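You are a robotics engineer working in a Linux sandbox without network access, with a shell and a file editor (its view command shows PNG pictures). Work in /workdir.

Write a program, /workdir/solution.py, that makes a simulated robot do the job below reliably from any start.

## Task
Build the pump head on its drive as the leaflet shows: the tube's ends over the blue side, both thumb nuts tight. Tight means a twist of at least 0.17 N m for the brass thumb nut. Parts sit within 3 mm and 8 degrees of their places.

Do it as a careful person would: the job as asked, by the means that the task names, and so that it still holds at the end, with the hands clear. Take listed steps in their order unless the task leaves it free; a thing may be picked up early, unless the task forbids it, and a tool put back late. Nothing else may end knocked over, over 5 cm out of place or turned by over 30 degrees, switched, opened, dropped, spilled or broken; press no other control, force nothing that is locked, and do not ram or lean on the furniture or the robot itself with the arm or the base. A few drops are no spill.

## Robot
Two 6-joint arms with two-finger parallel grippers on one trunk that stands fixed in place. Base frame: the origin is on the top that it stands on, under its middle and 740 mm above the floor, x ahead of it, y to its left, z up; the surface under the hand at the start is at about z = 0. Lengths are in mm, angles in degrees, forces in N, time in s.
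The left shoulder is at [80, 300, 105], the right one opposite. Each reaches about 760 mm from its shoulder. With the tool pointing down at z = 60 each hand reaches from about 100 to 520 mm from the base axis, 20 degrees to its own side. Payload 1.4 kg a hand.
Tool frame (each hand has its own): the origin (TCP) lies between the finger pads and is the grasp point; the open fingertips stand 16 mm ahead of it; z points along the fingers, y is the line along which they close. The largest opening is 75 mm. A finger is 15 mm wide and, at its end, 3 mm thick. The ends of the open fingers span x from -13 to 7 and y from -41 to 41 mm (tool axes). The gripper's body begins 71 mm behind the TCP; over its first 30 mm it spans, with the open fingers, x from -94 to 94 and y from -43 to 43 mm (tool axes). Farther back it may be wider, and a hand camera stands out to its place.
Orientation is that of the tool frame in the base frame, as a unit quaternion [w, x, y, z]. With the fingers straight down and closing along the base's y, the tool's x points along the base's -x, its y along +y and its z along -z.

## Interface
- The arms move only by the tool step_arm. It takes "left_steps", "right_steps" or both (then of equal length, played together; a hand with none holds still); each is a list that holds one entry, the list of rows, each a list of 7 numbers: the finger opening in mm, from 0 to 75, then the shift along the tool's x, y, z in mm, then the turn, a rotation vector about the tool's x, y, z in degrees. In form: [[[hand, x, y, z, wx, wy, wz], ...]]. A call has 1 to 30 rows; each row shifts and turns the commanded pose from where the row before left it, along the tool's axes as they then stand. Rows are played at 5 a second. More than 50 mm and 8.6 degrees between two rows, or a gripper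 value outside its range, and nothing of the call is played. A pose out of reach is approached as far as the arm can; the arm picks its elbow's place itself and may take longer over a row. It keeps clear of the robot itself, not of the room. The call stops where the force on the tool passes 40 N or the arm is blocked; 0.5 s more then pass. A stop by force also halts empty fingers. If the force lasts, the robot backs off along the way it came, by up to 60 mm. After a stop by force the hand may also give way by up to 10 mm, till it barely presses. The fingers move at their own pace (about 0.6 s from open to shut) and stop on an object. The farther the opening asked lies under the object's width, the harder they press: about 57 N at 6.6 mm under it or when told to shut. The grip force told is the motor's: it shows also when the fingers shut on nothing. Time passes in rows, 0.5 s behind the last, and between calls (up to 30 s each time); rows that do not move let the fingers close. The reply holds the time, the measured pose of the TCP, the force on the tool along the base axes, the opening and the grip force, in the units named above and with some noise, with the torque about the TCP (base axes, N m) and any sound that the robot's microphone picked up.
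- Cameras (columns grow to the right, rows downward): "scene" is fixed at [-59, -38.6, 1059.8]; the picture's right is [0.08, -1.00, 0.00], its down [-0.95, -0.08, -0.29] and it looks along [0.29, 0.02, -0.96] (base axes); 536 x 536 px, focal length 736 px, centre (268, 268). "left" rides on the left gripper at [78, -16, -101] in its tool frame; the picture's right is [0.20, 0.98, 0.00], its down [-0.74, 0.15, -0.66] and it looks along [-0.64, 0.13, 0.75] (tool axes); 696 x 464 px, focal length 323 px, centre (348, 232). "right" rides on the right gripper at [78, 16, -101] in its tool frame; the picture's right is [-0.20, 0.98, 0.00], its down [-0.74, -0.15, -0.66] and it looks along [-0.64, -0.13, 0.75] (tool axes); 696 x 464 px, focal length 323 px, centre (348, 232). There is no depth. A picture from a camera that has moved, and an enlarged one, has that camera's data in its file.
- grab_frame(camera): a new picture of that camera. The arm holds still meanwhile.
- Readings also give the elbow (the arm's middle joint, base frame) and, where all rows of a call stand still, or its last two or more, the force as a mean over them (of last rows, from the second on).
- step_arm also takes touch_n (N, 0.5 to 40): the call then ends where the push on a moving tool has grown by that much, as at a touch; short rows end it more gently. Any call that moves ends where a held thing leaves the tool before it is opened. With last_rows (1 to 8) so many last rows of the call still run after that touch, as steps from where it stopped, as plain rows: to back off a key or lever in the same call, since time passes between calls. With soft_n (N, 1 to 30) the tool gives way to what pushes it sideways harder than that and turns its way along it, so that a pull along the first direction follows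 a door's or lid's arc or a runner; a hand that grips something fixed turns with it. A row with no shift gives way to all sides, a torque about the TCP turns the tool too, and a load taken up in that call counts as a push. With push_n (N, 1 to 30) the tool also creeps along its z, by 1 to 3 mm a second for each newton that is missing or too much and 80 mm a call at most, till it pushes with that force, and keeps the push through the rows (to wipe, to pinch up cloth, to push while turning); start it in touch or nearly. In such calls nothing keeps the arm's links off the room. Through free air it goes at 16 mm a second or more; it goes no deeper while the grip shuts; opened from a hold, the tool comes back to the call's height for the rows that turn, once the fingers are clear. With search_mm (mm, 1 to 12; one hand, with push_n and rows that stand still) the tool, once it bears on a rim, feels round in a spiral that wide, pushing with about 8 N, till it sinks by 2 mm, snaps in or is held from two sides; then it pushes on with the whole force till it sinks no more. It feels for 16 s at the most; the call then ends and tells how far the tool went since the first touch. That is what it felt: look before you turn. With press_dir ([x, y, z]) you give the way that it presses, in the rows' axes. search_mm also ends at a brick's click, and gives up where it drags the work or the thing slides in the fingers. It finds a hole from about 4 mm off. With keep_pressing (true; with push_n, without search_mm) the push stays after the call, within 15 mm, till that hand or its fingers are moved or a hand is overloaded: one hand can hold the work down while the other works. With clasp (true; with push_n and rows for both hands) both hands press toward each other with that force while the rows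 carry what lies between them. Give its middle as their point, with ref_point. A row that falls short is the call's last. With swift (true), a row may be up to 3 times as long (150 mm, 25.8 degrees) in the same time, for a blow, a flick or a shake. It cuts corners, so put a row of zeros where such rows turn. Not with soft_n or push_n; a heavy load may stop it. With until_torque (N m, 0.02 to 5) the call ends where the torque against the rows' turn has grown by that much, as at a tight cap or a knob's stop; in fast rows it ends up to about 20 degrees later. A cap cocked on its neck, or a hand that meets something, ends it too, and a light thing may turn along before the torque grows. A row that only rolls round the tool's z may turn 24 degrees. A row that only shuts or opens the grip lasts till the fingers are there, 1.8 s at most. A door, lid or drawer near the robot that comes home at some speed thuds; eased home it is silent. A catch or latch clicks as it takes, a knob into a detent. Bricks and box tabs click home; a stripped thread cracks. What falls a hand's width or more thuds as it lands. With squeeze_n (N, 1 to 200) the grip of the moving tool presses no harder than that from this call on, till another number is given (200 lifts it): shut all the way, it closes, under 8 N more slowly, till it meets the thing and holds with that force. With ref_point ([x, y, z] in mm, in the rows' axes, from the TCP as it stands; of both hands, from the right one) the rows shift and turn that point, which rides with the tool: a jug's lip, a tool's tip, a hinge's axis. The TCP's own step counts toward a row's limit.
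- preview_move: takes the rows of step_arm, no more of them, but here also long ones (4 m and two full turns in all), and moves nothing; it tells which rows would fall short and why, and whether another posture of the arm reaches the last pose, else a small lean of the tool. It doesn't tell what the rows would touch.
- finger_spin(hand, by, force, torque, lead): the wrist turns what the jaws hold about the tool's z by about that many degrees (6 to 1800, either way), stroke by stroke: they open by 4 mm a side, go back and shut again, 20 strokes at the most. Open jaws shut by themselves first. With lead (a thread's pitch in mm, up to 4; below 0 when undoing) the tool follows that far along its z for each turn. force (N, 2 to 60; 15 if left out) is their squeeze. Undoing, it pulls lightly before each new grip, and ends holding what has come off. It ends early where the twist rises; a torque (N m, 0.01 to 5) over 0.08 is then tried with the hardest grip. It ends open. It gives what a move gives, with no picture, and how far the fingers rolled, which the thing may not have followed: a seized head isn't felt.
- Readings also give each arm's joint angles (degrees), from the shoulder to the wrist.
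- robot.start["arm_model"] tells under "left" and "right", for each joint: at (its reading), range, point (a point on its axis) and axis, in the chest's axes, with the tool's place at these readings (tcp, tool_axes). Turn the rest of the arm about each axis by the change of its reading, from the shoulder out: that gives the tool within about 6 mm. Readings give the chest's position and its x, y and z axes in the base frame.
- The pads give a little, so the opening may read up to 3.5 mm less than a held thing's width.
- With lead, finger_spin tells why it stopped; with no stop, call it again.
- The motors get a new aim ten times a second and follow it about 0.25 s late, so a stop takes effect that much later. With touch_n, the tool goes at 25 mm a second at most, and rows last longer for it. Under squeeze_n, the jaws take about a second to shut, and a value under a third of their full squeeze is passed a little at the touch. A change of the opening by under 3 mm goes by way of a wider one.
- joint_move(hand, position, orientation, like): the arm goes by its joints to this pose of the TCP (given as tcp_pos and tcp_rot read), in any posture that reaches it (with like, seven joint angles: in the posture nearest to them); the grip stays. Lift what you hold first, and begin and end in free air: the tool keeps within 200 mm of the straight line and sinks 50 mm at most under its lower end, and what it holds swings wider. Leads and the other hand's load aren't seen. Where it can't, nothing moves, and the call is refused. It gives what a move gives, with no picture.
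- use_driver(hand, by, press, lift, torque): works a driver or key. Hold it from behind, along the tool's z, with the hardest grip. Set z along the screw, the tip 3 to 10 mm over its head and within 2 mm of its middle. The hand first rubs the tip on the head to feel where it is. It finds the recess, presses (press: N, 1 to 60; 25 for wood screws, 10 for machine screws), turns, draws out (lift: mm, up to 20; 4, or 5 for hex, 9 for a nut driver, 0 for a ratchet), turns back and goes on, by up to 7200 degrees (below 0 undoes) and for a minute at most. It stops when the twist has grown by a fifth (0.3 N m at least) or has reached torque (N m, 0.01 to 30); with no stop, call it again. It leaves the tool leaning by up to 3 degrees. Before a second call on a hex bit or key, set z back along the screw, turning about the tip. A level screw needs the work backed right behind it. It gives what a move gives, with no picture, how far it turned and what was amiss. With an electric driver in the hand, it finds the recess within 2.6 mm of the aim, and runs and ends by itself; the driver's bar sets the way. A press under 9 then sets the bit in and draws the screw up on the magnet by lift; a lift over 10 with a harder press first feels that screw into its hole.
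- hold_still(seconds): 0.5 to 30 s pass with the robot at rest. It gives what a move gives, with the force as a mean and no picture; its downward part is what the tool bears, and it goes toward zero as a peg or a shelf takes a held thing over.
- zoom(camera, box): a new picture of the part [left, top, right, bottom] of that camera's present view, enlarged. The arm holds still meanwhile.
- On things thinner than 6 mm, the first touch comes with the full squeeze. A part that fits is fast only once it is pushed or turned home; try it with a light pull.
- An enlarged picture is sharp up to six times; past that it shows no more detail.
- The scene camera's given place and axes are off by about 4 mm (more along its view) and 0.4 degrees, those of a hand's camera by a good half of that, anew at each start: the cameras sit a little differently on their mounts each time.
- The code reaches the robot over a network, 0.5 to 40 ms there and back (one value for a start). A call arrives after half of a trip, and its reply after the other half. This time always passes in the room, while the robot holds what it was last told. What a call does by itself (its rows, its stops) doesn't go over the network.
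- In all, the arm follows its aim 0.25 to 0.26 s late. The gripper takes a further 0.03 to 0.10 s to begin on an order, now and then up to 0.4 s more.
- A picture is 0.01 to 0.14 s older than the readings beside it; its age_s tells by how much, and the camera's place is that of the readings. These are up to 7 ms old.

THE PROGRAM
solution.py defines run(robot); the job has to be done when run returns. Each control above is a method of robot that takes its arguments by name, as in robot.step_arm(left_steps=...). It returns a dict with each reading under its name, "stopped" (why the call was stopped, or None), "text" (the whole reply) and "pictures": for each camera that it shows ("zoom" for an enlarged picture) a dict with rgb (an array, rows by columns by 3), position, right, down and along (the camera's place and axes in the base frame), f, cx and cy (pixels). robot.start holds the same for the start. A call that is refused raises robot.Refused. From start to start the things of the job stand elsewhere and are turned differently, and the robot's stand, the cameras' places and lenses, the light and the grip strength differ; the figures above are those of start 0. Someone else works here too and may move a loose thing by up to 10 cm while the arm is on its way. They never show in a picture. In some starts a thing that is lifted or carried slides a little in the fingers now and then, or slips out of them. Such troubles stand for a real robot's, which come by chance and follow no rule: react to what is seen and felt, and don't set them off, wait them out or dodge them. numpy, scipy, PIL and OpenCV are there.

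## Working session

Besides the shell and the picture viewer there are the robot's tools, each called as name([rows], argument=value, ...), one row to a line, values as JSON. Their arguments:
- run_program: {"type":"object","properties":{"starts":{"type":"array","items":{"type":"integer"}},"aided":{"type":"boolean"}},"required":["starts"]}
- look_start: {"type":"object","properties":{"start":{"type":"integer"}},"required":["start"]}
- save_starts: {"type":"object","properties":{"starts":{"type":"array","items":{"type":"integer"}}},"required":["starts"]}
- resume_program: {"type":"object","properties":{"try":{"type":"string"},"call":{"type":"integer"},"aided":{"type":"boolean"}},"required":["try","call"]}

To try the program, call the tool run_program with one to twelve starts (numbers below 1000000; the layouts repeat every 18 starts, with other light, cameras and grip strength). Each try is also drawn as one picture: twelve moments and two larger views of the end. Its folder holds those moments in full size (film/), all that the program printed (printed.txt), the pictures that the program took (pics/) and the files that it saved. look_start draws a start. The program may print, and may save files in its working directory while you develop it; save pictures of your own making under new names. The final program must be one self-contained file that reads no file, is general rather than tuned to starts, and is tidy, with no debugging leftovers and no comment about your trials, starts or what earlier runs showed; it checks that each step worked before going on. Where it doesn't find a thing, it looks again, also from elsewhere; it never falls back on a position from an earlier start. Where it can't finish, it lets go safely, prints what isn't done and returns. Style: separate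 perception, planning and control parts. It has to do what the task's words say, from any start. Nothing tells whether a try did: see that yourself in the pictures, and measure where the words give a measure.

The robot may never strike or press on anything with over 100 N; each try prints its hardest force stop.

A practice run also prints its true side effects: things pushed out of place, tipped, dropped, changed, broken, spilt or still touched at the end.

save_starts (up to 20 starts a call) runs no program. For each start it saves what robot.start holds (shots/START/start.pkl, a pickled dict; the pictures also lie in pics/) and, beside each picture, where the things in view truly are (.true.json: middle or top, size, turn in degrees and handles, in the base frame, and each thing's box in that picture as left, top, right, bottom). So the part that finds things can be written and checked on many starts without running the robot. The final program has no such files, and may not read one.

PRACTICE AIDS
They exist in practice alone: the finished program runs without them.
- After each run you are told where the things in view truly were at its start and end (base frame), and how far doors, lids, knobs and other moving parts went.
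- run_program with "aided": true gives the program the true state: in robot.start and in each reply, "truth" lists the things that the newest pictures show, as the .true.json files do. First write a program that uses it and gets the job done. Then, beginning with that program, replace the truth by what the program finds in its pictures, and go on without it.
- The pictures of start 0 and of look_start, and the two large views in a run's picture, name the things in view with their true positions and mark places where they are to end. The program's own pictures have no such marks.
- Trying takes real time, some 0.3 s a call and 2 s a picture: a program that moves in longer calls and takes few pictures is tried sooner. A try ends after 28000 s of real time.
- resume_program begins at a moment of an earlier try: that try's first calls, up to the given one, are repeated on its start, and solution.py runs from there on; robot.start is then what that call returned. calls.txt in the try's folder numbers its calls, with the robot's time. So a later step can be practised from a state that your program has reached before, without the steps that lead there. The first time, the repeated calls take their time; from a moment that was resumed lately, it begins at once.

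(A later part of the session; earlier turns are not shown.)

```bash
cd /workdir; cat src/f_camera.py src/g_space.py src/h_plan.py
```

```text
# ---------------------------------------------------------------- perception: cameras

class Camera:
    """Takes whole or enlarged pictures, with the table's grey balanced to the same grey in each."""

    DOUBT, TILES = 0.5, 3

    def __init__(self, robot, name):
        self.robot, self.name = robot, name
        self.lens = View(robot.start["pictures"][name], doubt=self.DOUBT)
        self.balance = 128.0 / table_colour(self.lens)

    @property
    def frame(self):
        return self.lens.frame

    def lens_at(self, frame):
        """A view that tells where points would show with the camera at that pose."""
        view = copy.copy(self.lens)
        view.frame = frame
        return view

    def whole(self):
        return View(self.robot.grab_frame(camera=self.name)["pictures"][self.name], self.balance, self.frame, self.DOUBT)

    def enlarged(self, middle, width):
        size = self.lens.size
        half = np.clip(width, size[0] / 6, size[0]) * size / size[0] / 2
        middle = np.clip(middle, half, size - half)
        box = np.clip([*(middle - half), *(middle + half)], 0, [*size, *size]).tolist()
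        return View(self.robot.zoom(camera=self.name, box=box)["pictures"]["zoom"], self.balance, self.frame, self.DOUBT)

    def mosaic(self):
        """The whole picture, put together from enlarged ones that are all made equally bright."""
        whole, times = self.whole(), self.TILES
        (w, h), centre = whole.size, whole.centre * times
        rgb = cv2.resize(whole.rgb, None, fx=times, fy=times)
        for corner in np.ndindex(times, times):
            tile = self.enlarged((np.array(corner) + 0.5) * whole.size / times, w / times + 2)
            scale, (x, y) = whole.f * times / tile.f, corner * whole.size
            warp = np.column_stack([np.eye(2) * scale, centre - 0.5 - (tile.centre - 0.5) * scale - [x, y]])
            sharp = cv2.warpAffine(tile.rgb, warp, (w, h), flags=cv2.INTER_CUBIC, borderMode=cv2.BORDER_REPLICATE)
            rgb[y:y + h, x:x + w] = sharp * np.median((rgb[y:y + h, x:x + w].sum(-1) + 1) / (np.abs(sharp.sum(-1)) + 1))
        return View(dict(rgb=rgb, f=whole.f * times, cx=centre[0], cy=centre[1]), frame=self.frame, doubt=self.DOUBT)

    def close_up(self, points, border):
        """A picture enlarged to hold the points, with so many millimetres around them."""
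        pixels = np.clip(self.lens_at(self.frame).project(points), 0, self.lens.size)
        extent = np.ptp(pixels, axis=0) + 2 * border * self.lens.f / np.linalg.norm(points.mean(0) - self.frame[:3, 3])
        return self.enlarged((pixels.min(0) + pixels.max(0)) / 2, (extent / self.lens.size).max() * self.lens.size[0])


class HandCamera(Camera):
    """A camera on a hand. Its mount is measured against the open fingertips."""

    DOUBT, TILES = 2.5, 2

    def __init__(self, robot, arm):
        super().__init__(robot, arm.hand)
        self.arm = arm
        self.mount = inv(arm.tool) @ self.lens.frame
        self.mount_score = 0.0

    @property
    def frame(self):
        return self.arm.tool @ self.mount

    def calibrate(self):
        tool = self.arm.tool
        view = self.close_up(apply(tool, block((-22, 7), (-44, 44), (-5, 16))), 12)
        fit = match(view, FINGERTIPS, variants(tool, view, depths=range(-9, 10, 3)), 9, [4, 4, 4, 0.2, 0.2, 0.2])
        if fit.score > max(self.mount_score, 0.6):
            self.mount, self.mount_score = inv(fit.frame) @ view.frame, fit.score
        return self.mount_score > 0.85


def table_colour(view):
    """The commonest colour among the lighter parts of the table in a view."""
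    pixels = view.project(table_grid((0, 480), (-450, 450), 6.0, 0.0))
    colours = view.sample(pixels[view.contains(pixels, 2)]) + 1
    shades = np.log(colours[colours.sum(1) > 0.55 * np.percentile(colours.sum(1), 80)])
    tints = shades - shades.mean(1, keepdims=True)
    weights = np.ones(len(tints))
    for width in (0.1, 0.05, 0.03, 0.03):
        weights = np.exp(-(((tints - np.average(tints, 0, weights)) / width) ** 2).sum(1) / 2) + 1e-12
    return np.exp(np.average(shades, 0, weights))


# ---------------------------------------------------------------- planning: free space and paths

MAST = Solid([cylinder(52, 0, 40), cylinder(46, 40, 95),
              np.vstack([around(24, 80), around(30, 650, (-170, 0))])])
ARM_BASES = Solid([cylinder(50, 0, 165, (65, y)) for y in (-300, 300)])


@functools.lru_cache(maxsize=None)
def hand_cloud(opening, side):
    """Points on the hand in tool axes, closer together toward the fingertips."""
    fingers = [finger_pieces(s, opening) for s in (1, -1)]
    return np.vstack([Solid([f[0] for f in fingers]).cloud(4.0), Solid([f[1] for f in fingers]).cloud(8.0),
                      Solid(hand_solid(opening).pieces[2:4] + hand_solid(opening).pieces[6:]
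                            + [block((66, 94), (-16 * side - 14, -16 * side + 14), (-118, -86))]).cloud(16.0)])


def arm_solid(kinematics, joints):
    tool, points, _ = kinematics.chain(joints)
    around_joint = block((-45, 45), (-45, 45), (-45, 45))
    links = [np.vstack([a + around_joint, b + around_joint]) for a, b in zip(points[1:4], points[2:5])]
    return Solid(links + [apply(tool, block((-98, 94), (-64, 64), (-170, -50))), apply(tool, block((-52, 7), (-58, 58), (-50, 16)))])


@functools.lru_cache(maxsize=None)
def fence(low, high):
    """Walls that keep the hands between two values of y."""
    return Solid([block((-600, 1200), ys, (0, 900)) for ys in ((low - 500, low), (high, high + 500))])


def eased(kinematics, tool, margin=3.0, radius=0.0):
    """A tool pose leaned outward just enough to come within reach, and raised by what a load of that radius dips."""
    tips = apply(tool, [0, 0, 16])
    axis = np.cross(unit([*(tips[:2] - kinematics.base), 0]), UP)
    for lean in range(70):
        leaned = shifted(turned(tool, axis * lean, tips), UP * radius * math.sin(math.radians(lean)))
        if kinematics.margin(kinematics.inverse(leaned)) >= margin:
            return leaned
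    return tool


class Space:
    """What one arm must keep clear of: the table, the robot, and the solids given with their poses."""

    def __init__(self, kinematics, obstacles):
        self.kinematics = kinematics
        self.obstacles = [(solid, inv(frame)) for solid, frame in obstacles] + [(MAST, np.eye(4)), (ARM_BASES, np.eye(4))]

    def wrist_cloud(self, frames):
        """The wrist motor, which stands out from the hand in the plane of the arm."""
        wrist = frames[:, :3, :3] @ self.kinematics.wrist + frames[:, :3, 3]
        across = unit(np.cross(UP, wrist - [*self.kinematics.base, 0]))
        out = unit(np.cross(frames[:, :3, 2], across))
        axes = np.stack([out, across, np.cross(out, across)], 1)
        return wrist[:, None] + block((30, 65, 100), (-32, 0, 32), (-32, 32)) @ axes

    def points(self, frames, opening, load=None):
        frames = np.reshape(frames, (-1, 4, 4))
        cloud = hand_cloud(round(opening), self.kinematics.side)
        cloud = cloud if load is None else np.vstack([cloud, load])
        points = cloud @ frames[:, :3, :3].transpose(0, 2, 1) + frames[:, None, :3, 3]
        return np.concatenate([points, self.wrist_cloud(frames)], 1)

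    def clearance(self, frames, opening, load=None):
        """For each tool pose, the least distance of the hand (and the load's points) from anything."""
        points = self.points(frames, opening, load)
        gaps = [solid.distance(apply(back, points)).min(-1) for solid, back in self.obstacles]
        return np.min(gaps + [points[..., 2].min(1)], 0)

    def crowding(self, frame, opening, rise, floor):
        """A cost for coming down onto a tool pose, which grows with everything that the hand passes closely."""
        points = self.points([shifted(frame, UP * z) for z in (0, rise / 2, rise)], opening).reshape(-1, 3)
        gaps = np.concatenate([solid.gaps(apply(back, points), 14.0) for solid, back in self.obstacles]
                              + [[min(points[:, 2].min() - floor, 14.0)]])
        return ((14 - gaps) ** 3 / 1000).sum() + 10 * np.maximum(0.5 - gaps, 0).max()

    def hidden(self, points, eye):
        """The share of the points that the obstacles hide from the eye."""
        return screened(points, eye, [(solid, inv(back), -1.0) for solid, back in self.obstacles]).mean()

    def room(self, points, reach):
        """How far each point is from the nearest obstacle."""
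        return np.min([solid.distance(apply(back, points), reach) for solid, back in self.obstacles], 0)

    def route(self, start, goal, opening, load=None, wanted=25.0):
        """Joint angles along a way from start to goal, over cruising postures where the straight way is too tight."""
        def cruise(joints, lift):
            return np.array([joints[0], lift, 82 - lift * 0.75, 80, 90, joints[5]])

        def raised(joints, by):
            return np.minimum(joints + [0, -by * 0.3, -by * 0.7, by * 0.4, 0, 0], np.maximum(joints, self.top))

        ends = self.clearance([self.kinematics.forward(q) for q in (start, goal)], opening, load)
        options = [[]] + [[raised(start, by), raised(goal, by)] for by in (10, 20)]
        for lift in (0, -25):
            a, b = cruise(start, lift), cruise(goal, lift)
            options += [[a], [b], [a, b], [raised(start, 12), a, b, raised(goal, 12)]]
        best = None
        for stops in options:
            path = self.joined([start, *stops, goal])
            frames = np.array([self.kinematics.forward(q) for q in path])
            run = np.concatenate([[0], np.cumsum(np.linalg.norm(np.diff(frames[:, :3, 3], axis=0), axis=1))])
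            needed = np.minimum(wanted, np.minimum(ends[0] + 0.3 * run, ends[1] + 0.3 * (run[-1] - run)) - 3)
            lack = (needed - self.clearance(frames, opening, load)).max()
            if best is None or lack < best[0]:
                best = lack, [start, *stops, goal]
            if lack <= 0:
                break
        return best

    @property
    def top(self):
        return self.kinematics.limits[:, 1] - 3

    @staticmethod
    def joined(stops, step=3.0):
        legs = [np.linspace(a, b, int(np.abs(b - a).max() / step) + 2)[1:] for a, b in zip(stops, stops[1:])]
        return np.vstack([stops[0], *legs])


# ---------------------------------------------------------------- planning: grasps and seats

class Grip:
    """How a kind of part is held: its width between the fingers, and tool poses in its frame, each with a cost.

    A part with a drop is let go that far over its seat, where the fingers would otherwise meet something.
    """

    def __init__(self, width, grasps, costs, drop=0.0):
        self.width, self.grasps, self.costs, self.drop = width, np.array(grasps), np.array(costs), drop
        self.opening, self.let_go = min(width + 14, 75.0), width + 8


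ALL_ROUND = [((0, 0), heading) for heading in range(0, 360, 10)]
TRACK_WALL = [(around(38.5, 0, start=angle, end=angle, count=1)[0, :2], angle + side)
              for angle in range(40, 141, 10) for side in (-90, 90)]


def grip_from_above(width, tips, spots=ALL_ROUND, lean_cost=0.1, drop=0.0):
    """Grasps at spots, each a place and a heading, with the fingertips so high on the part."""
    grasps, costs = [], []
    for (place, heading), lean in itertools.product(spots, (0, 5, -5, 10, -10, 15, 20, 25, 30)):
        turn = tool_down(heading, lean)
        dip = min((turn @ [x, 0, 4])[2] for x in (-4.5, 7))
        grasps.append(pose(np.array([*place, tips - dip]) - turn @ [0, 0, 12], turn))
        costs.append(lean_cost * abs(lean))
    return Grip(width, grasps, costs, drop)


def grip_lying(width, height):
    """Grasps across a round part that lies with its x down, leaning toward its top as far as the table allows."""
    turns = [tool_down(0, 65), tool_down(0, 70), tool_down(180, -55), tool_down(180, -62)]
    return Grip(width, [pose(UP * height - turn @ [1, 0, 12], turn) for turn in turns], [0, 1, 0, 1])


GRIPS = {ROTOR: grip_from_above(50, 1.5), ROLLER: grip_from_above(19, 4.0), DISC: grip_from_above(50, 1.2),
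         TRACK: grip_from_above(12, 25.0, TRACK_WALL, drop=8.0), COVER: grip_from_above(20, 10.0),
         NUT: grip_from_above(24.5, 4.5, lean_cost=0.2)}
LYING_GRIPS = {ROLLER: grip_lying(19, 8.0), NUT: grip_lying(24.5, 9.5)}
TWIST = grip_from_above(24.5, 6.0, ALL_ROUND[:1], lean_cost=0.2)


def grip_for(part):
    return LYING_GRIPS[part.model] if part.lying and part.model in LYING_GRIPS else GRIPS[part.model]


def reach_cost(kinematics, tools, rise):
    """A cost for working at tool poses and so far above them: infinite out of reach, small well inside it."""
    joints = kinematics.inverse(tools)
    margin = np.minimum(kinematics.margin(joints), kinematics.margin(kinematics.inverse(shifted(tools, UP * rise))))
    cost = np.maximum(9 - margin, 0) ** 2 / 25 + np.abs(joints[..., 5]) / 200
    return np.where(margin > 2.0, cost, np.inf)


class Seat:
    """Where a part belongs on the thing that carries it; the entry is how far above that it first touches."""

    def __init__(self, model, carrier, offset, entry):
        self.model, self.carrier, self.offset, self.entry = model, carrier, offset, entry
        self.turns = np.arange(0, 360, model.period or 15)

    def frame(self, turn=0.0):
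        return self.carrier.frame @ pose(self.offset, yaw=turn)

    def tools(self, grasps):
        """The tool's pose for each of the grasps and each of the seat's turns."""
        return np.array([self.frame(turn) @ grasps for turn in self.turns]).swapaxes(0, 1)

    def costs(self, kinematics, tools):
        return reach_cost(kinematics, tools, self.entry + 6)

    def entered(self, place):
        """Whether a part that is so placed in the seat's frame has got past the first touch."""
        return place[2, 3] < self.entry - 2.5

    def holds(self, frame):
        """Whether a part at that pose sits in the seat."""
        place = inv(self.frame()) @ frame
        turned_by = abs(wrap(yaw_of(place), self.model.period)) if self.model.period > 20 else 0
        return np.hypot(*place[:2, 3]) < 2.5 and place[2, 3] < 2.2 and tilt_of(place) < 5 and turned_by < 8


class Thread(Seat):
    """A nut's seat. Its turns run clockwise, and a turn is the better the longer a stroke can go on from it."""

    STEP, STROKE = 7.5, 20

    def __init__(self, carrier, stud):
        super().__init__(NUT, carrier, (*stud, DECK + 39), 7)
        self.turns = np.arange(0, -360, -self.STEP)

    def entered(self, place):
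        return place[2, 3] < self.entry - 0.8 and np.hypot(*place[:2, 3]) < 1.3

    def centres(self, frame):
        place = inv(self.frame()) @ frame
        return np.hypot(*place[:2, 3]) < 3 and place[2, 3] < self.entry + 2 and tilt_of(place) < 12

    def costs(self, kinematics, tools):
        costs = super().costs(kinematics, tools)
        ahead = np.array([np.roll(costs, -i, 1) for i in range(self.STROKE + 1)])
        within = np.logical_and.accumulate(ahead < np.inf)
        steps = within.sum(0) - 1
        strain = np.where(within, ahead, 0).sum(0) / np.maximum(steps, 1)
        return np.where(steps >= 6, costs + strain + 120 / np.maximum(steps, 1) - 120 / self.STROKE, np.inf)


class Spot(Seat):
    """A free place on the table. A part that is held at too steep a lean is left there to tip upright."""

    def __init__(self, model, place):
        super().__init__(model, Thing(None, pose(place)), (0, 0, 0), 10)
        self.turns = np.arange(0, 360, 15)

    def tools(self, grasps):
        middle, limited = UP * self.model.height / 2, []
        for grasp in grasps:
            lean = math.degrees(math.atan2(-grasp[2, 0], -grasp[2, 2]))
            excess = lean - np.clip(lean, -25, 36)
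            dip = self.model.radius * abs(math.sin(math.radians(excess))) - middle[2] * (1 - math.cos(math.radians(excess)))
            limited.append(shifted(turned(grasp, grasp[:3, 1] * excess, middle), UP * dip))
        return super().tools(np.array(limited))


class Planner:
    """Chooses how one arm takes a part, and how it then brings it to its seat."""

    def __init__(self, space, eye, part, grip):
        self.space, self.kinematics, self.eye = space, space.kinematics, eye
        self.part, self.grip = part, grip

    def pick_cost(self, tool):
        part = self.part
        seen = apply(part.frame, part.model.cloud[::3])
        hidden = self.space.hidden(seen, apply(shifted(tool, UP * 30), self.eye))
        return self.space.crowding(tool, self.grip.opening, 40, part.corners[:, 2].min()) + 12 * hidden

    def seat_cost(self, tool, seat):
        return self.space.crowding(shifted(tool, UP * self.grip.drop), self.grip.let_go, max(seat.entry + 8, 20), 0.0)

    def choose(self, seat, near=None):
        """The cheapest grasp as (cost, grasp); near is a tool pose that it should stay close to."""
        picks, places = self.part.frame @ self.grip.grasps, seat.tools(self.grip.grasps)
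        costs = (self.grip.costs + reach_cost(self.kinematics, picks, 15))[:, None] + seat.costs(self.kinematics, places)
        if near is not None:
            costs += np.linalg.norm(picks[:, :3, :3] - near[:3, :3], axis=(1, 2))[:, None] * 2
        at_pick, at_seat, best = {}, {}, (np.inf, None)
        for i, j in zip(*np.unravel_index(np.argsort(costs, None), costs.shape)):
            least = min(at_pick.values(), default=0), min(at_seat.values(), default=0)
            if costs[i, j] + (sum(least) if len(at_pick) > 12 else 0) >= best[0]:
                break
            if i not in at_pick:
                at_pick[i] = self.pick_cost(picks[i])
            if costs[i, j] + at_pick[i] + least[1] < best[0]:
                key = tuple(np.round(places[i, j, :3].ravel() * ([8, 8, 8, 0.3] * 3)))
                if key not in at_seat:
                    at_seat[key] = self.seat_cost(places[i, j], seat)
                best = min(best, (costs[i, j] + at_pick[i] + at_seat[key], self.grip.grasps[i]), key=first)
        return best

    def turn_for(self, seat, grasp):
        """The number of the best of the seat's turns for a grasp, with its cost."""
        tools = seat.tools(grasp[None])
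        costs = [cost + self.seat_cost(tool, seat) if cost < np.inf else cost
                 for tool, cost in zip(tools[0], seat.costs(self.kinematics, tools)[0])]
        return int(np.argmin(costs)), min(costs)

    def onward_costs(self, spot, seat):
        """For each turn in which the part may be left on a spot, a cost for reaching it there and then its seat."""
        grasps = self.grip.grasps
        later = self.grip.costs + seat.costs(self.kinematics, seat.tools(grasps)).min(1)
        return (reach_cost(self.kinematics, spot.tools(grasps), 15) + later[:, None]).min(0)

    def stroke(self, thread, start, step=Thread.STEP):
        """Tool poses from a start clockwise round a stud, as far as the arm reaches and the hand is free."""
        tools = np.array([turned(start, UP * -step * i, thread.frame()[:3, 3]) for i in range(thread.STROKE + 1)])
        free = self.kinematics.margin(self.kinematics.inverse(tools)) > 1.0
        free &= self.space.clearance(shifted(tools, UP * 5), self.grip.opening) > 2.0
        return tools[:max(np.logical_and.accumulate(free).sum(), 3)]

    def twisting_grasp(self, thread):
        """The tool's pose in a thread's frame from which the best stroke begins, as (cost, grasp)."""
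        options = [(*self.turn_for(thread, grasp), cost, grasp) for grasp, cost in zip(TWIST.grasps, TWIST.costs)]
        turn, cost, extra, grasp = min(options, key=lambda option: option[1] + option[2])
        return cost + extra, pose(yaw=thread.turns[turn]) @ grasp


def free_spots(space, model, bases, clutter, count=3):
    """Places on the table with room for a part, handy for the arms that stand at the bases, the best first."""
    grid = table_grid((20, 480), (-420, 421), 15.0, 3.0).reshape(-1, 3)
    room = space.room(grid, model.radius + 60)
    if len(clutter):
        room = np.minimum(room, KDTree(clutter[:, :2]).query(grid[:, :2])[0])
    merit = np.where(room > model.radius + 4, np.minimum(room - model.radius, 45), -np.inf) - np.abs(grid[:, 1]) / 20
    for base in bases:
        merit -= 10 * ((np.linalg.norm(grid[:, :2] - base, axis=1) - 300) / 110) ** 4
    spots = []
    while len(spots) < count and merit.max() > -np.inf:
        place = grid[merit.argmax()]
        spots.append(Spot(model, place * [1, 1, 0]))
        merit[np.linalg.norm(grid - place, axis=1) < 70] = -np.inf
    return spots


# ---------------------------------------------------------------- planning: where to look

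LOOKOUTS = [np.array([swing, *shape, 90.0, roll]) for swing in (-10, 15, 40, 65, 90)
            for shape in ((0, 95, 85), (20, 68, 85)) for roll in (-105, -55, 0, 55, 105)]


class Search:
    """Keeps count of how likely each part of the table is to hold a missing thing of each kind."""

    def __init__(self, models):
        self.points = table_grid((-20, 540), (-560, 561), 20.0, 15.0).reshape(-1, 3)
        self.chance = {model: np.ones(len(self.points)) for model in models}
        self.looks = []

    def suspect(self, thing, spread, weight):
        if thing.model in self.chance:
            bell = np.exp(-((self.points - thing.middle)[:, :2] ** 2).sum(1) / 2 / spread ** 2) + 1e-9
            self.chance[thing.model] += weight * bell / bell.sum()

    def sight(self, view, screens):
        """Which points a view shows well, and from another side than the earlier looks did."""
        shown = in_sight(view, self.points, 0.1 * view.f) & ~screened(self.points, view.eye, screens, 18.0)
        for frame, seen in self.looks:
            if np.abs(frame - view.frame).max() < 30:
                shown &= ~seen
        return shown

    def gain(self, view, screens, models):
        seen = self.sight(view, screens)
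        return sum(self.chance[model][seen].sum() / self.chance[model].sum() for model in models)

    def note(self, view, screens):
        seen = self.sight(view, screens)
        self.looks.append((view.frame, seen))
        for chance in self.chance.values():
            chance[seen] *= 0.15
```

```bash
cd /workdir; cat src/k_arm.py src/z_job.py
```

```text
# ---------------------------------------------------------------- control: one arm

class Setback(Exception):
    """A step did not work; the job looks again and tries anew."""


class Arm:
    """Moves one arm to true tool poses, making up for the friction and the bias of its joints."""

    FRICTION = np.array([0.25, 0.7, 0.7, 0.35, 0.35, 0.3])
    SIDES = np.array([1, 1, 1, -1, 1, 1])
    TRIMMING = [0, 1, 3, 5]

    def __init__(self, robot, hand):
        self.robot, self.hand = robot, hand
        model = robot.start["arm_model"][hand], np.array(robot.start["chest position"])
        self.as_read, self.kinematics = Kinematics(*model), Kinematics(*model)
        self.opening = 75.0
        self.read(robot.start)
        self.aim = self.joints
        self.lag, self.way = np.zeros(6), np.zeros(6)

    def read(self, reply):
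        w, *xyz = reply[self.hand + "_tcp_rot"]
        joints = self.as_read.inverse(pose(reply[self.hand + "_tcp_pos"], Rotation.from_quat([*xyz, w]).as_matrix()))
        told = np.delete(reply[self.hand + "_joint angles"], 2)
        self.joints = joints if np.abs(joints - told).max() < 1.0 else told
        self.width = reply[self.hand + "_grip_width"]
        self.reply = reply
        if reply["stopped"]:
            self.aim = self.joints
        return reply["stopped"]

    @property
    def tool(self):
        return self.kinematics.forward(self.joints)

    @property
    def screen(self):
        return hand_solid(round(self.width)), self.tool, 1.2

    def correct(self, true_tool):
        """Changes the bias so that the present readings mean this pose."""
        for _ in range(3):
            miss = np.concatenate([true_tool[:3, 3] - self.tool[:3, 3], rotvec(true_tool @ inv(self.tool))])
            slope = self.kinematics.jacobian(self.joints)
            self.kinematics.bias = self.kinematics.bias + np.linalg.solve(slope.T @ slope + 0.01 * np.eye(6), slope.T @ miss)

    def posture(self, tool):
        joints = self.kinematics.inverse(tool)
        if self.kinematics.margin(joints) < -2.0:
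            raise Setback("a pose is out of reach")
        return joints

    def play(self, postures, openings=None, **options):
        """Plays one row for each posture; gives why the arm stopped early, or None."""
        postures = np.clip(postures, *(self.as_read.limits + [0.3, -0.3]).T)
        rows = [(joints, opening) for a, b, opening in zip([self.aim, *postures], postures, openings or itertools.repeat(self.opening))
                for joints in self.rows_through([a, b], 48.0, 8.4)]
        for start in range(0, len(rows), 30):
            steps = []
            for joints, self.opening in rows[start:start + 30]:
                step = inv(self.as_read.forward(self.aim)) @ self.as_read.forward(joints)
                steps.append([float(v) for v in (self.opening, *step[:3, 3], *rotvec(step))])
                self.aim = joints
            if self.read(self.robot.step_arm(**{self.hand + "_steps": [steps]}, **options)):
                return self.reply["stopped"]
        return None

    def rows_through(self, stops, shift=40.0, turn=8.0):
        """Postures along straight lines in joint space, with the tool at most so far apart."""
        rows = []
        for a, b in zip(stops, stops[1:]):
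            probe = [self.as_read.forward(q) for q in np.linspace(a, b, 13)]
            steps = [inv(p) @ q for p, q in zip(probe, probe[1:])]
            longest = max(max(np.linalg.norm(s[:3, 3]) / shift, np.linalg.norm(rotvec(s)) / turn) for s in steps)
            rows += list(np.linspace(a, b, math.ceil(12 * longest + 1e-6) + 1)[1:])
        return rows

    def jump(self, joints):
        """Goes by the joints to a posture, which also makes the commanded pose known again."""
        self.aim = np.clip(joints, *(self.as_read.limits + [1.0, -1.0]).T)
        frame = self.as_read.forward(self.aim)
        x, y, z, w = Rotation.from_matrix(frame[:3, :3]).as_quat().tolist()
        try:
            self.read(self.robot.joint_move(hand=self.hand, position=frame[:3, 3].tolist(), orientation=[w, x, y, z],
                                            like=np.insert(self.aim, 2, 0).tolist()))
        except self.robot.Refused as refusal:
            self.aim = self.joints
            raise Setback(f"the {self.hand} arm cannot go there: {refusal}") from None

    def follow(self, stops):
        """Goes through free air along postures."""
        rows = self.rows_through([self.aim, *stops])
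        self.way = np.zeros(6)
        if self.play(rows + rows[-1:]):
            raise Setback(f"the {self.hand} arm was stopped on its way: {self.reply['stopped']}")
        if np.abs(self.joints - stops[-1]).max() > 4.0:
            self.jump(stops[-1])

    def grip(self, opening, **options):
        return self.play([self.aim] * 2, [opening] * 2, **options)

    def line_to(self, goal, step):
        """Rows that take the tool straight from its aim to a pose, leading by the lag."""
        start = self.kinematics.forward(self.aim - self.lag)
        shift, turn = goal[:3, 3] - start[:3, 3], rotvec(goal @ inv(start))
        count = math.ceil(max(np.linalg.norm(shift) / step, np.linalg.norm(turn) / 4.0) + 1e-6)
        frames = [shifted(turned(start, turn * s, start[:3, 3]), shift * s) for s in np.arange(1, count + 1) / count]
        return [self.posture(eased(self.kinematics, frame, margin=-1.0)) + self.lag for frame in frames]

    def slide(self, goal, step=4.0, **options):
        rows = self.line_to(goal, step)
        self.way = np.zeros(6)
        return self.play(rows + rows[-1:], **options)

    def relax(self):
        """Takes back the command to where the arm is, so that it presses no more."""
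        self.lag, self.way = np.zeros(6), np.zeros(6)
        rows = self.rows_through([self.aim, self.joints])
        self.play(rows + rows[-1:])

    def approach(self, aim, chosen):
        """Backs the chosen joints off and brings them to an aim, each always from the same side."""
        before = aim - chosen * self.way * (2 * self.FRICTION + 0.3)
        if self.play(self.rows_through([self.aim, before], 15.0, 5.0) + [before, (before + aim) / 2, aim, aim]):
            raise Setback(f"the {self.hand} arm met something: {self.reply['stopped']}")

    def settle(self, goal, tolerance, tries, point=(0, 0, 16), radius=0.0):
        """Brings a point of the tool onto its goal, and trims each way of missing it with one joint alone."""
        target = self.posture(goal)
        if not self.way.any() or np.abs(self.joints - target).max() > 1.2:
            self.lag, self.way = (self.lag if self.way.any() else self.SIDES * self.FRICTION), self.SIDES
            self.approach(target + self.lag, np.ones(6))
        for _ in range(tries):
            slope = self.kinematics.jacobian(self.joints)
            slope[:3] += np.radians(np.cross(slope[3:].T, self.tool[:3, :3] @ point)).T
            slope = slope[np.ix_([0, 1, 2, 5], self.TRIMMING)]
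            miss = [*(apply(goal, point) - apply(self.tool, point)), rotvec(goal @ inv(self.tool))[2]]
            change = np.linalg.solve(slope, miss)
            wrong = np.abs(change) * np.linalg.norm(slope * [[1], [1], [0.25], [math.radians(radius)]], axis=0) > tolerance
            if not wrong.any():
                break
            chosen, step = np.zeros(6), np.zeros(6)
            chosen[self.TRIMMING], step[self.TRIMMING] = wrong, change * wrong
            self.approach(self.aim + 0.8 * step, chosen)
        self.lag = self.aim - self.joints

    def dip(self, depth):
        """Lowers the tool by the shoulder alone, so that the other joints stay exactly as they are."""
        step = np.eye(6)[1] * depth / -self.kinematics.jacobian(self.joints)[2, 1]
        start = np.where(step, self.joints + self.FRICTION, self.aim)
        self.lag = start - self.joints
        return self.play([start + step * share for share in (0.2, 0.4, 0.6, 0.8, 1, 1)])


# ---------------------------------------------------------------- control: the job

class Job:
    """Builds the pump head in the leaflet's order, and tries each step anew after a setback."""

    ATTEMPTS, LOOKS, DETOUR = 7, 16, 8.0

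    def __init__(self, robot):
        self.bench = Bench()
        self.scene = Camera(robot, "scene")
        self.workers = left, right = [Worker(robot, hand, self.bench) for hand in HANDS]
        left.other, right.other = right, left

    # -- finding things

    def screens(self, worker=None, joints=None):
        """The robot as the scene camera sees it, or as a worker's camera does from a posture."""
        screens = [(MAST, np.eye(4), 0.0), (ARM_BASES, np.eye(4), 0.0)]
        screens += [(arm_solid(w.arm.kinematics, w.arm.joints), np.eye(4), -15.0) for w in self.workers if w is not worker]
        return screens + ([(hand_solid(75), worker.arm.kinematics.forward(joints), 2.0)] if worker else [])

    def lookouts(self):
        """Each way of looking at the table, as a worker (none for the scene camera), a posture and a view."""
        yield None, None, self.scene.lens
        for worker in self.workers:
            space = worker.space(other_at=worker.PARKED)
            for joints in LOOKOUTS:
                tool = worker.arm.kinematics.forward(joints)
                if space.clearance(tool, 75)[0] > 25:
                    yield worker, joints, worker.camera.lens_at(tool @ worker.camera.mount)

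    def search(self, counts, looks):
        """Looks over the table, each time from where most is left to see, till so many things of each kind are known."""
        search = Search(counts)
        for thing in self.bench.lost:
            search.suspect(thing, 80, 20000)
        for _ in range(looks):
            wanted = [model for model, count in counts.items() if len(self.bench.all(model)) < count]
            if not wanted:
                return
            tall = self.bench.tall
            worker, joints, _ = max(self.lookouts(), key=lambda way: search.gain(way[2], self.screens(*way[:2]) + tall, wanted))
            if worker:
                worker.other.park()
                worker.travel(joints, 75.0)
                if not worker.camera.mount_score:
                    worker.camera.calibrate()
            view, screens = (worker.camera if worker else self.scene).mosaic(), self.screens(worker, worker and worker.arm.joints)
            found, doubtful = scan(view, self.bench.things, screens, self.bench.shunned)
            for thing in found:
                self.bench.add(thing)
            search.note(view, screens + self.bench.tall)
            for thing in doubtful:
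                search.suspect(thing, 20, 500)

    def find(self, model):
        """The loose things of a kind, looked for if none is known."""
        if not self.bench.loose(model):
            self.search({model: len(self.bench.all(model)) + 1}, self.LOOKS)
        if not self.bench.loose(model):
            raise Setback(f"no {model.name} can be found")
        return self.bench.loose(model)

    # -- choosing

    def spots(self, part, workers):
        clutter = TableMap(self.scene.whole(), self.screens() + [part.screen]).clutter()
        space = workers[0].space(part, other_at=Worker.PARKED)
        return free_spots(space, part.model, [worker.arm.kinematics.base for worker in workers], clutter)

    def detours(self, part, seat):
        """Ways of bringing a part to its seat by a free spot, as (cost, worker, part, spot)."""
        for taker, builder in itertools.product(self.workers, repeat=2):
            if reach_cost(taker.arm.kinematics, part.frame @ grip_for(part).grasps, 15).min() == np.inf:
                continue
            if seat.costs(builder.arm.kinematics, seat.tools(GRIPS[part.model].grasps)).min() == np.inf:
                continue
            for spot in self.spots(part, (taker, builder)):
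                onward = builder.planner(Thing(part.model, spot.frame()), part).onward_costs(spot, seat)
                spot.turns = spot.turns[onward < onward.min() + 1.0]
                cost, grasp = taker.planner(part).choose(spot) if len(spot.turns) else (np.inf, None)
                if grasp is not None:
                    turn = spot.turns[taker.planner(part).turn_for(spot, grasp)[0]]
                    cost += builder.planner(Thing(part.model, spot.frame(turn)), part).choose(seat)[0]
                    yield cost + self.DETOUR, taker, part, spot

    def plan(self, seat):
        """The cheapest next move toward filling a seat, as a worker, a part and where it is to go."""
        parts = self.find(seat.model)
        plans = [(worker.planner(part).choose(seat)[0], worker, part, seat)
                 for part in parts if not part.lying for worker in self.workers]
        if min(map(first, plans), default=np.inf) > 2 * self.DETOUR:
            plans += [plan for part in parts for plan in self.detours(part, seat)]
        cost, *plan = min(plans, key=first, default=[np.inf])
        if cost == np.inf:
            raise Setback(f"the {seat.model.name} is out of reach")
        return plan

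    # -- doing

    def call(self, worker):
        worker.other.park()
        if worker.drive_bias is None:
            worker.meet_drive()
        worker.arm.kinematics.bias = worker.drive_bias

    def fetch(self, seat):
        """Gets a part for the seat into a hand that can put it there; gives that worker."""
        for _ in range(4):
            worker, part, place = self.plan(seat)
            self.call(worker)
            worker.pick(part, place)
            if place is seat:
                return worker
            worker.put_down(place)
        raise Setback(f"the {seat.model.name} cannot be brought to its seat")

    def mount(self, seat):
        self.fetch(seat).insert(seat)

    def fasten(self, thread):
        nuts = [nut for nut in self.bench.all(NUT) if nut.mounted and thread.centres(nut.frame)]
        if not nuts:
            worker = self.fetch(thread)
            nuts = [worker.held]
            worker.start_nut(thread)
        worker = min(self.workers, key=lambda worker: worker.planner(nuts[0]).twisting_grasp(thread)[0])
        self.call(worker)
        worker.tighten(nuts[0], thread)

    def recover(self):
        """Frees the hands after a setback."""
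        for worker in self.workers:
            worker.get_clear()
        for worker in self.workers:
            if worker.held is not None:
                grasp, planner = inv(worker.hold), worker.planner(worker.held)
                worker.put_down(min(self.spots(worker.held, [worker]), key=lambda spot: planner.turn_for(spot, grasp)[1]))

    def steps(self):
        """The leaflet's steps, each as a name, an action and a seat."""
        drive = self.bench.drive
        yield "rotor", self.mount, Seat(ROTOR, drive, (0, 0, DECK), 8)
        rotor = self.bench.all(ROTOR)[0]
        for pin in PINS:
            yield "rollers", self.mount, Seat(ROLLER, rotor, (*pin, 8), 23)
        yield "disc", self.mount, Seat(DISC, rotor, (0, 0, 24), 7)
        yield "track", self.mount, Seat(TRACK, drive, (0, 0, DECK), 46)
        yield "cover", self.mount, Seat(COVER, drive, (0, 0, DECK + 34), 12)
        for stud in STUDS + STUDS[:1]:
            yield "nuts", self.fasten, Thread(drive, stud)

    def insist(self, action, *arguments):
        """Does an action, and after a setback frees the hands and does it again."""
        for attempt in range(self.ATTEMPTS):
            try:
                if attempt:
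                    self.recover()
                    self.find(DRIVE)
                return action(*arguments)
            except Setback as setback:
                trouble = setback
        raise trouble

    def survey(self):
        for worker in self.workers:
            worker.arm.jump(worker.PARKED)
        self.search({LEAFLET: 1, DRIVE: 1, **{model: CLUES[model].count for model in PARTS}}, 7)
        self.find(DRIVE)

    def withdraw(self):
        for worker in self.workers:
            worker.park()

    def run(self):
        name = "survey"
        try:
            self.insist(self.survey)
            for name, action, seat in self.steps():
                self.insist(action, seat)
        except Setback as setback:
            print(f"Not done: {name} and all after it, because {setback}.")
            self.recover()
        self.insist(self.withdraw)


def run(robot):
    Job(robot).run()
```

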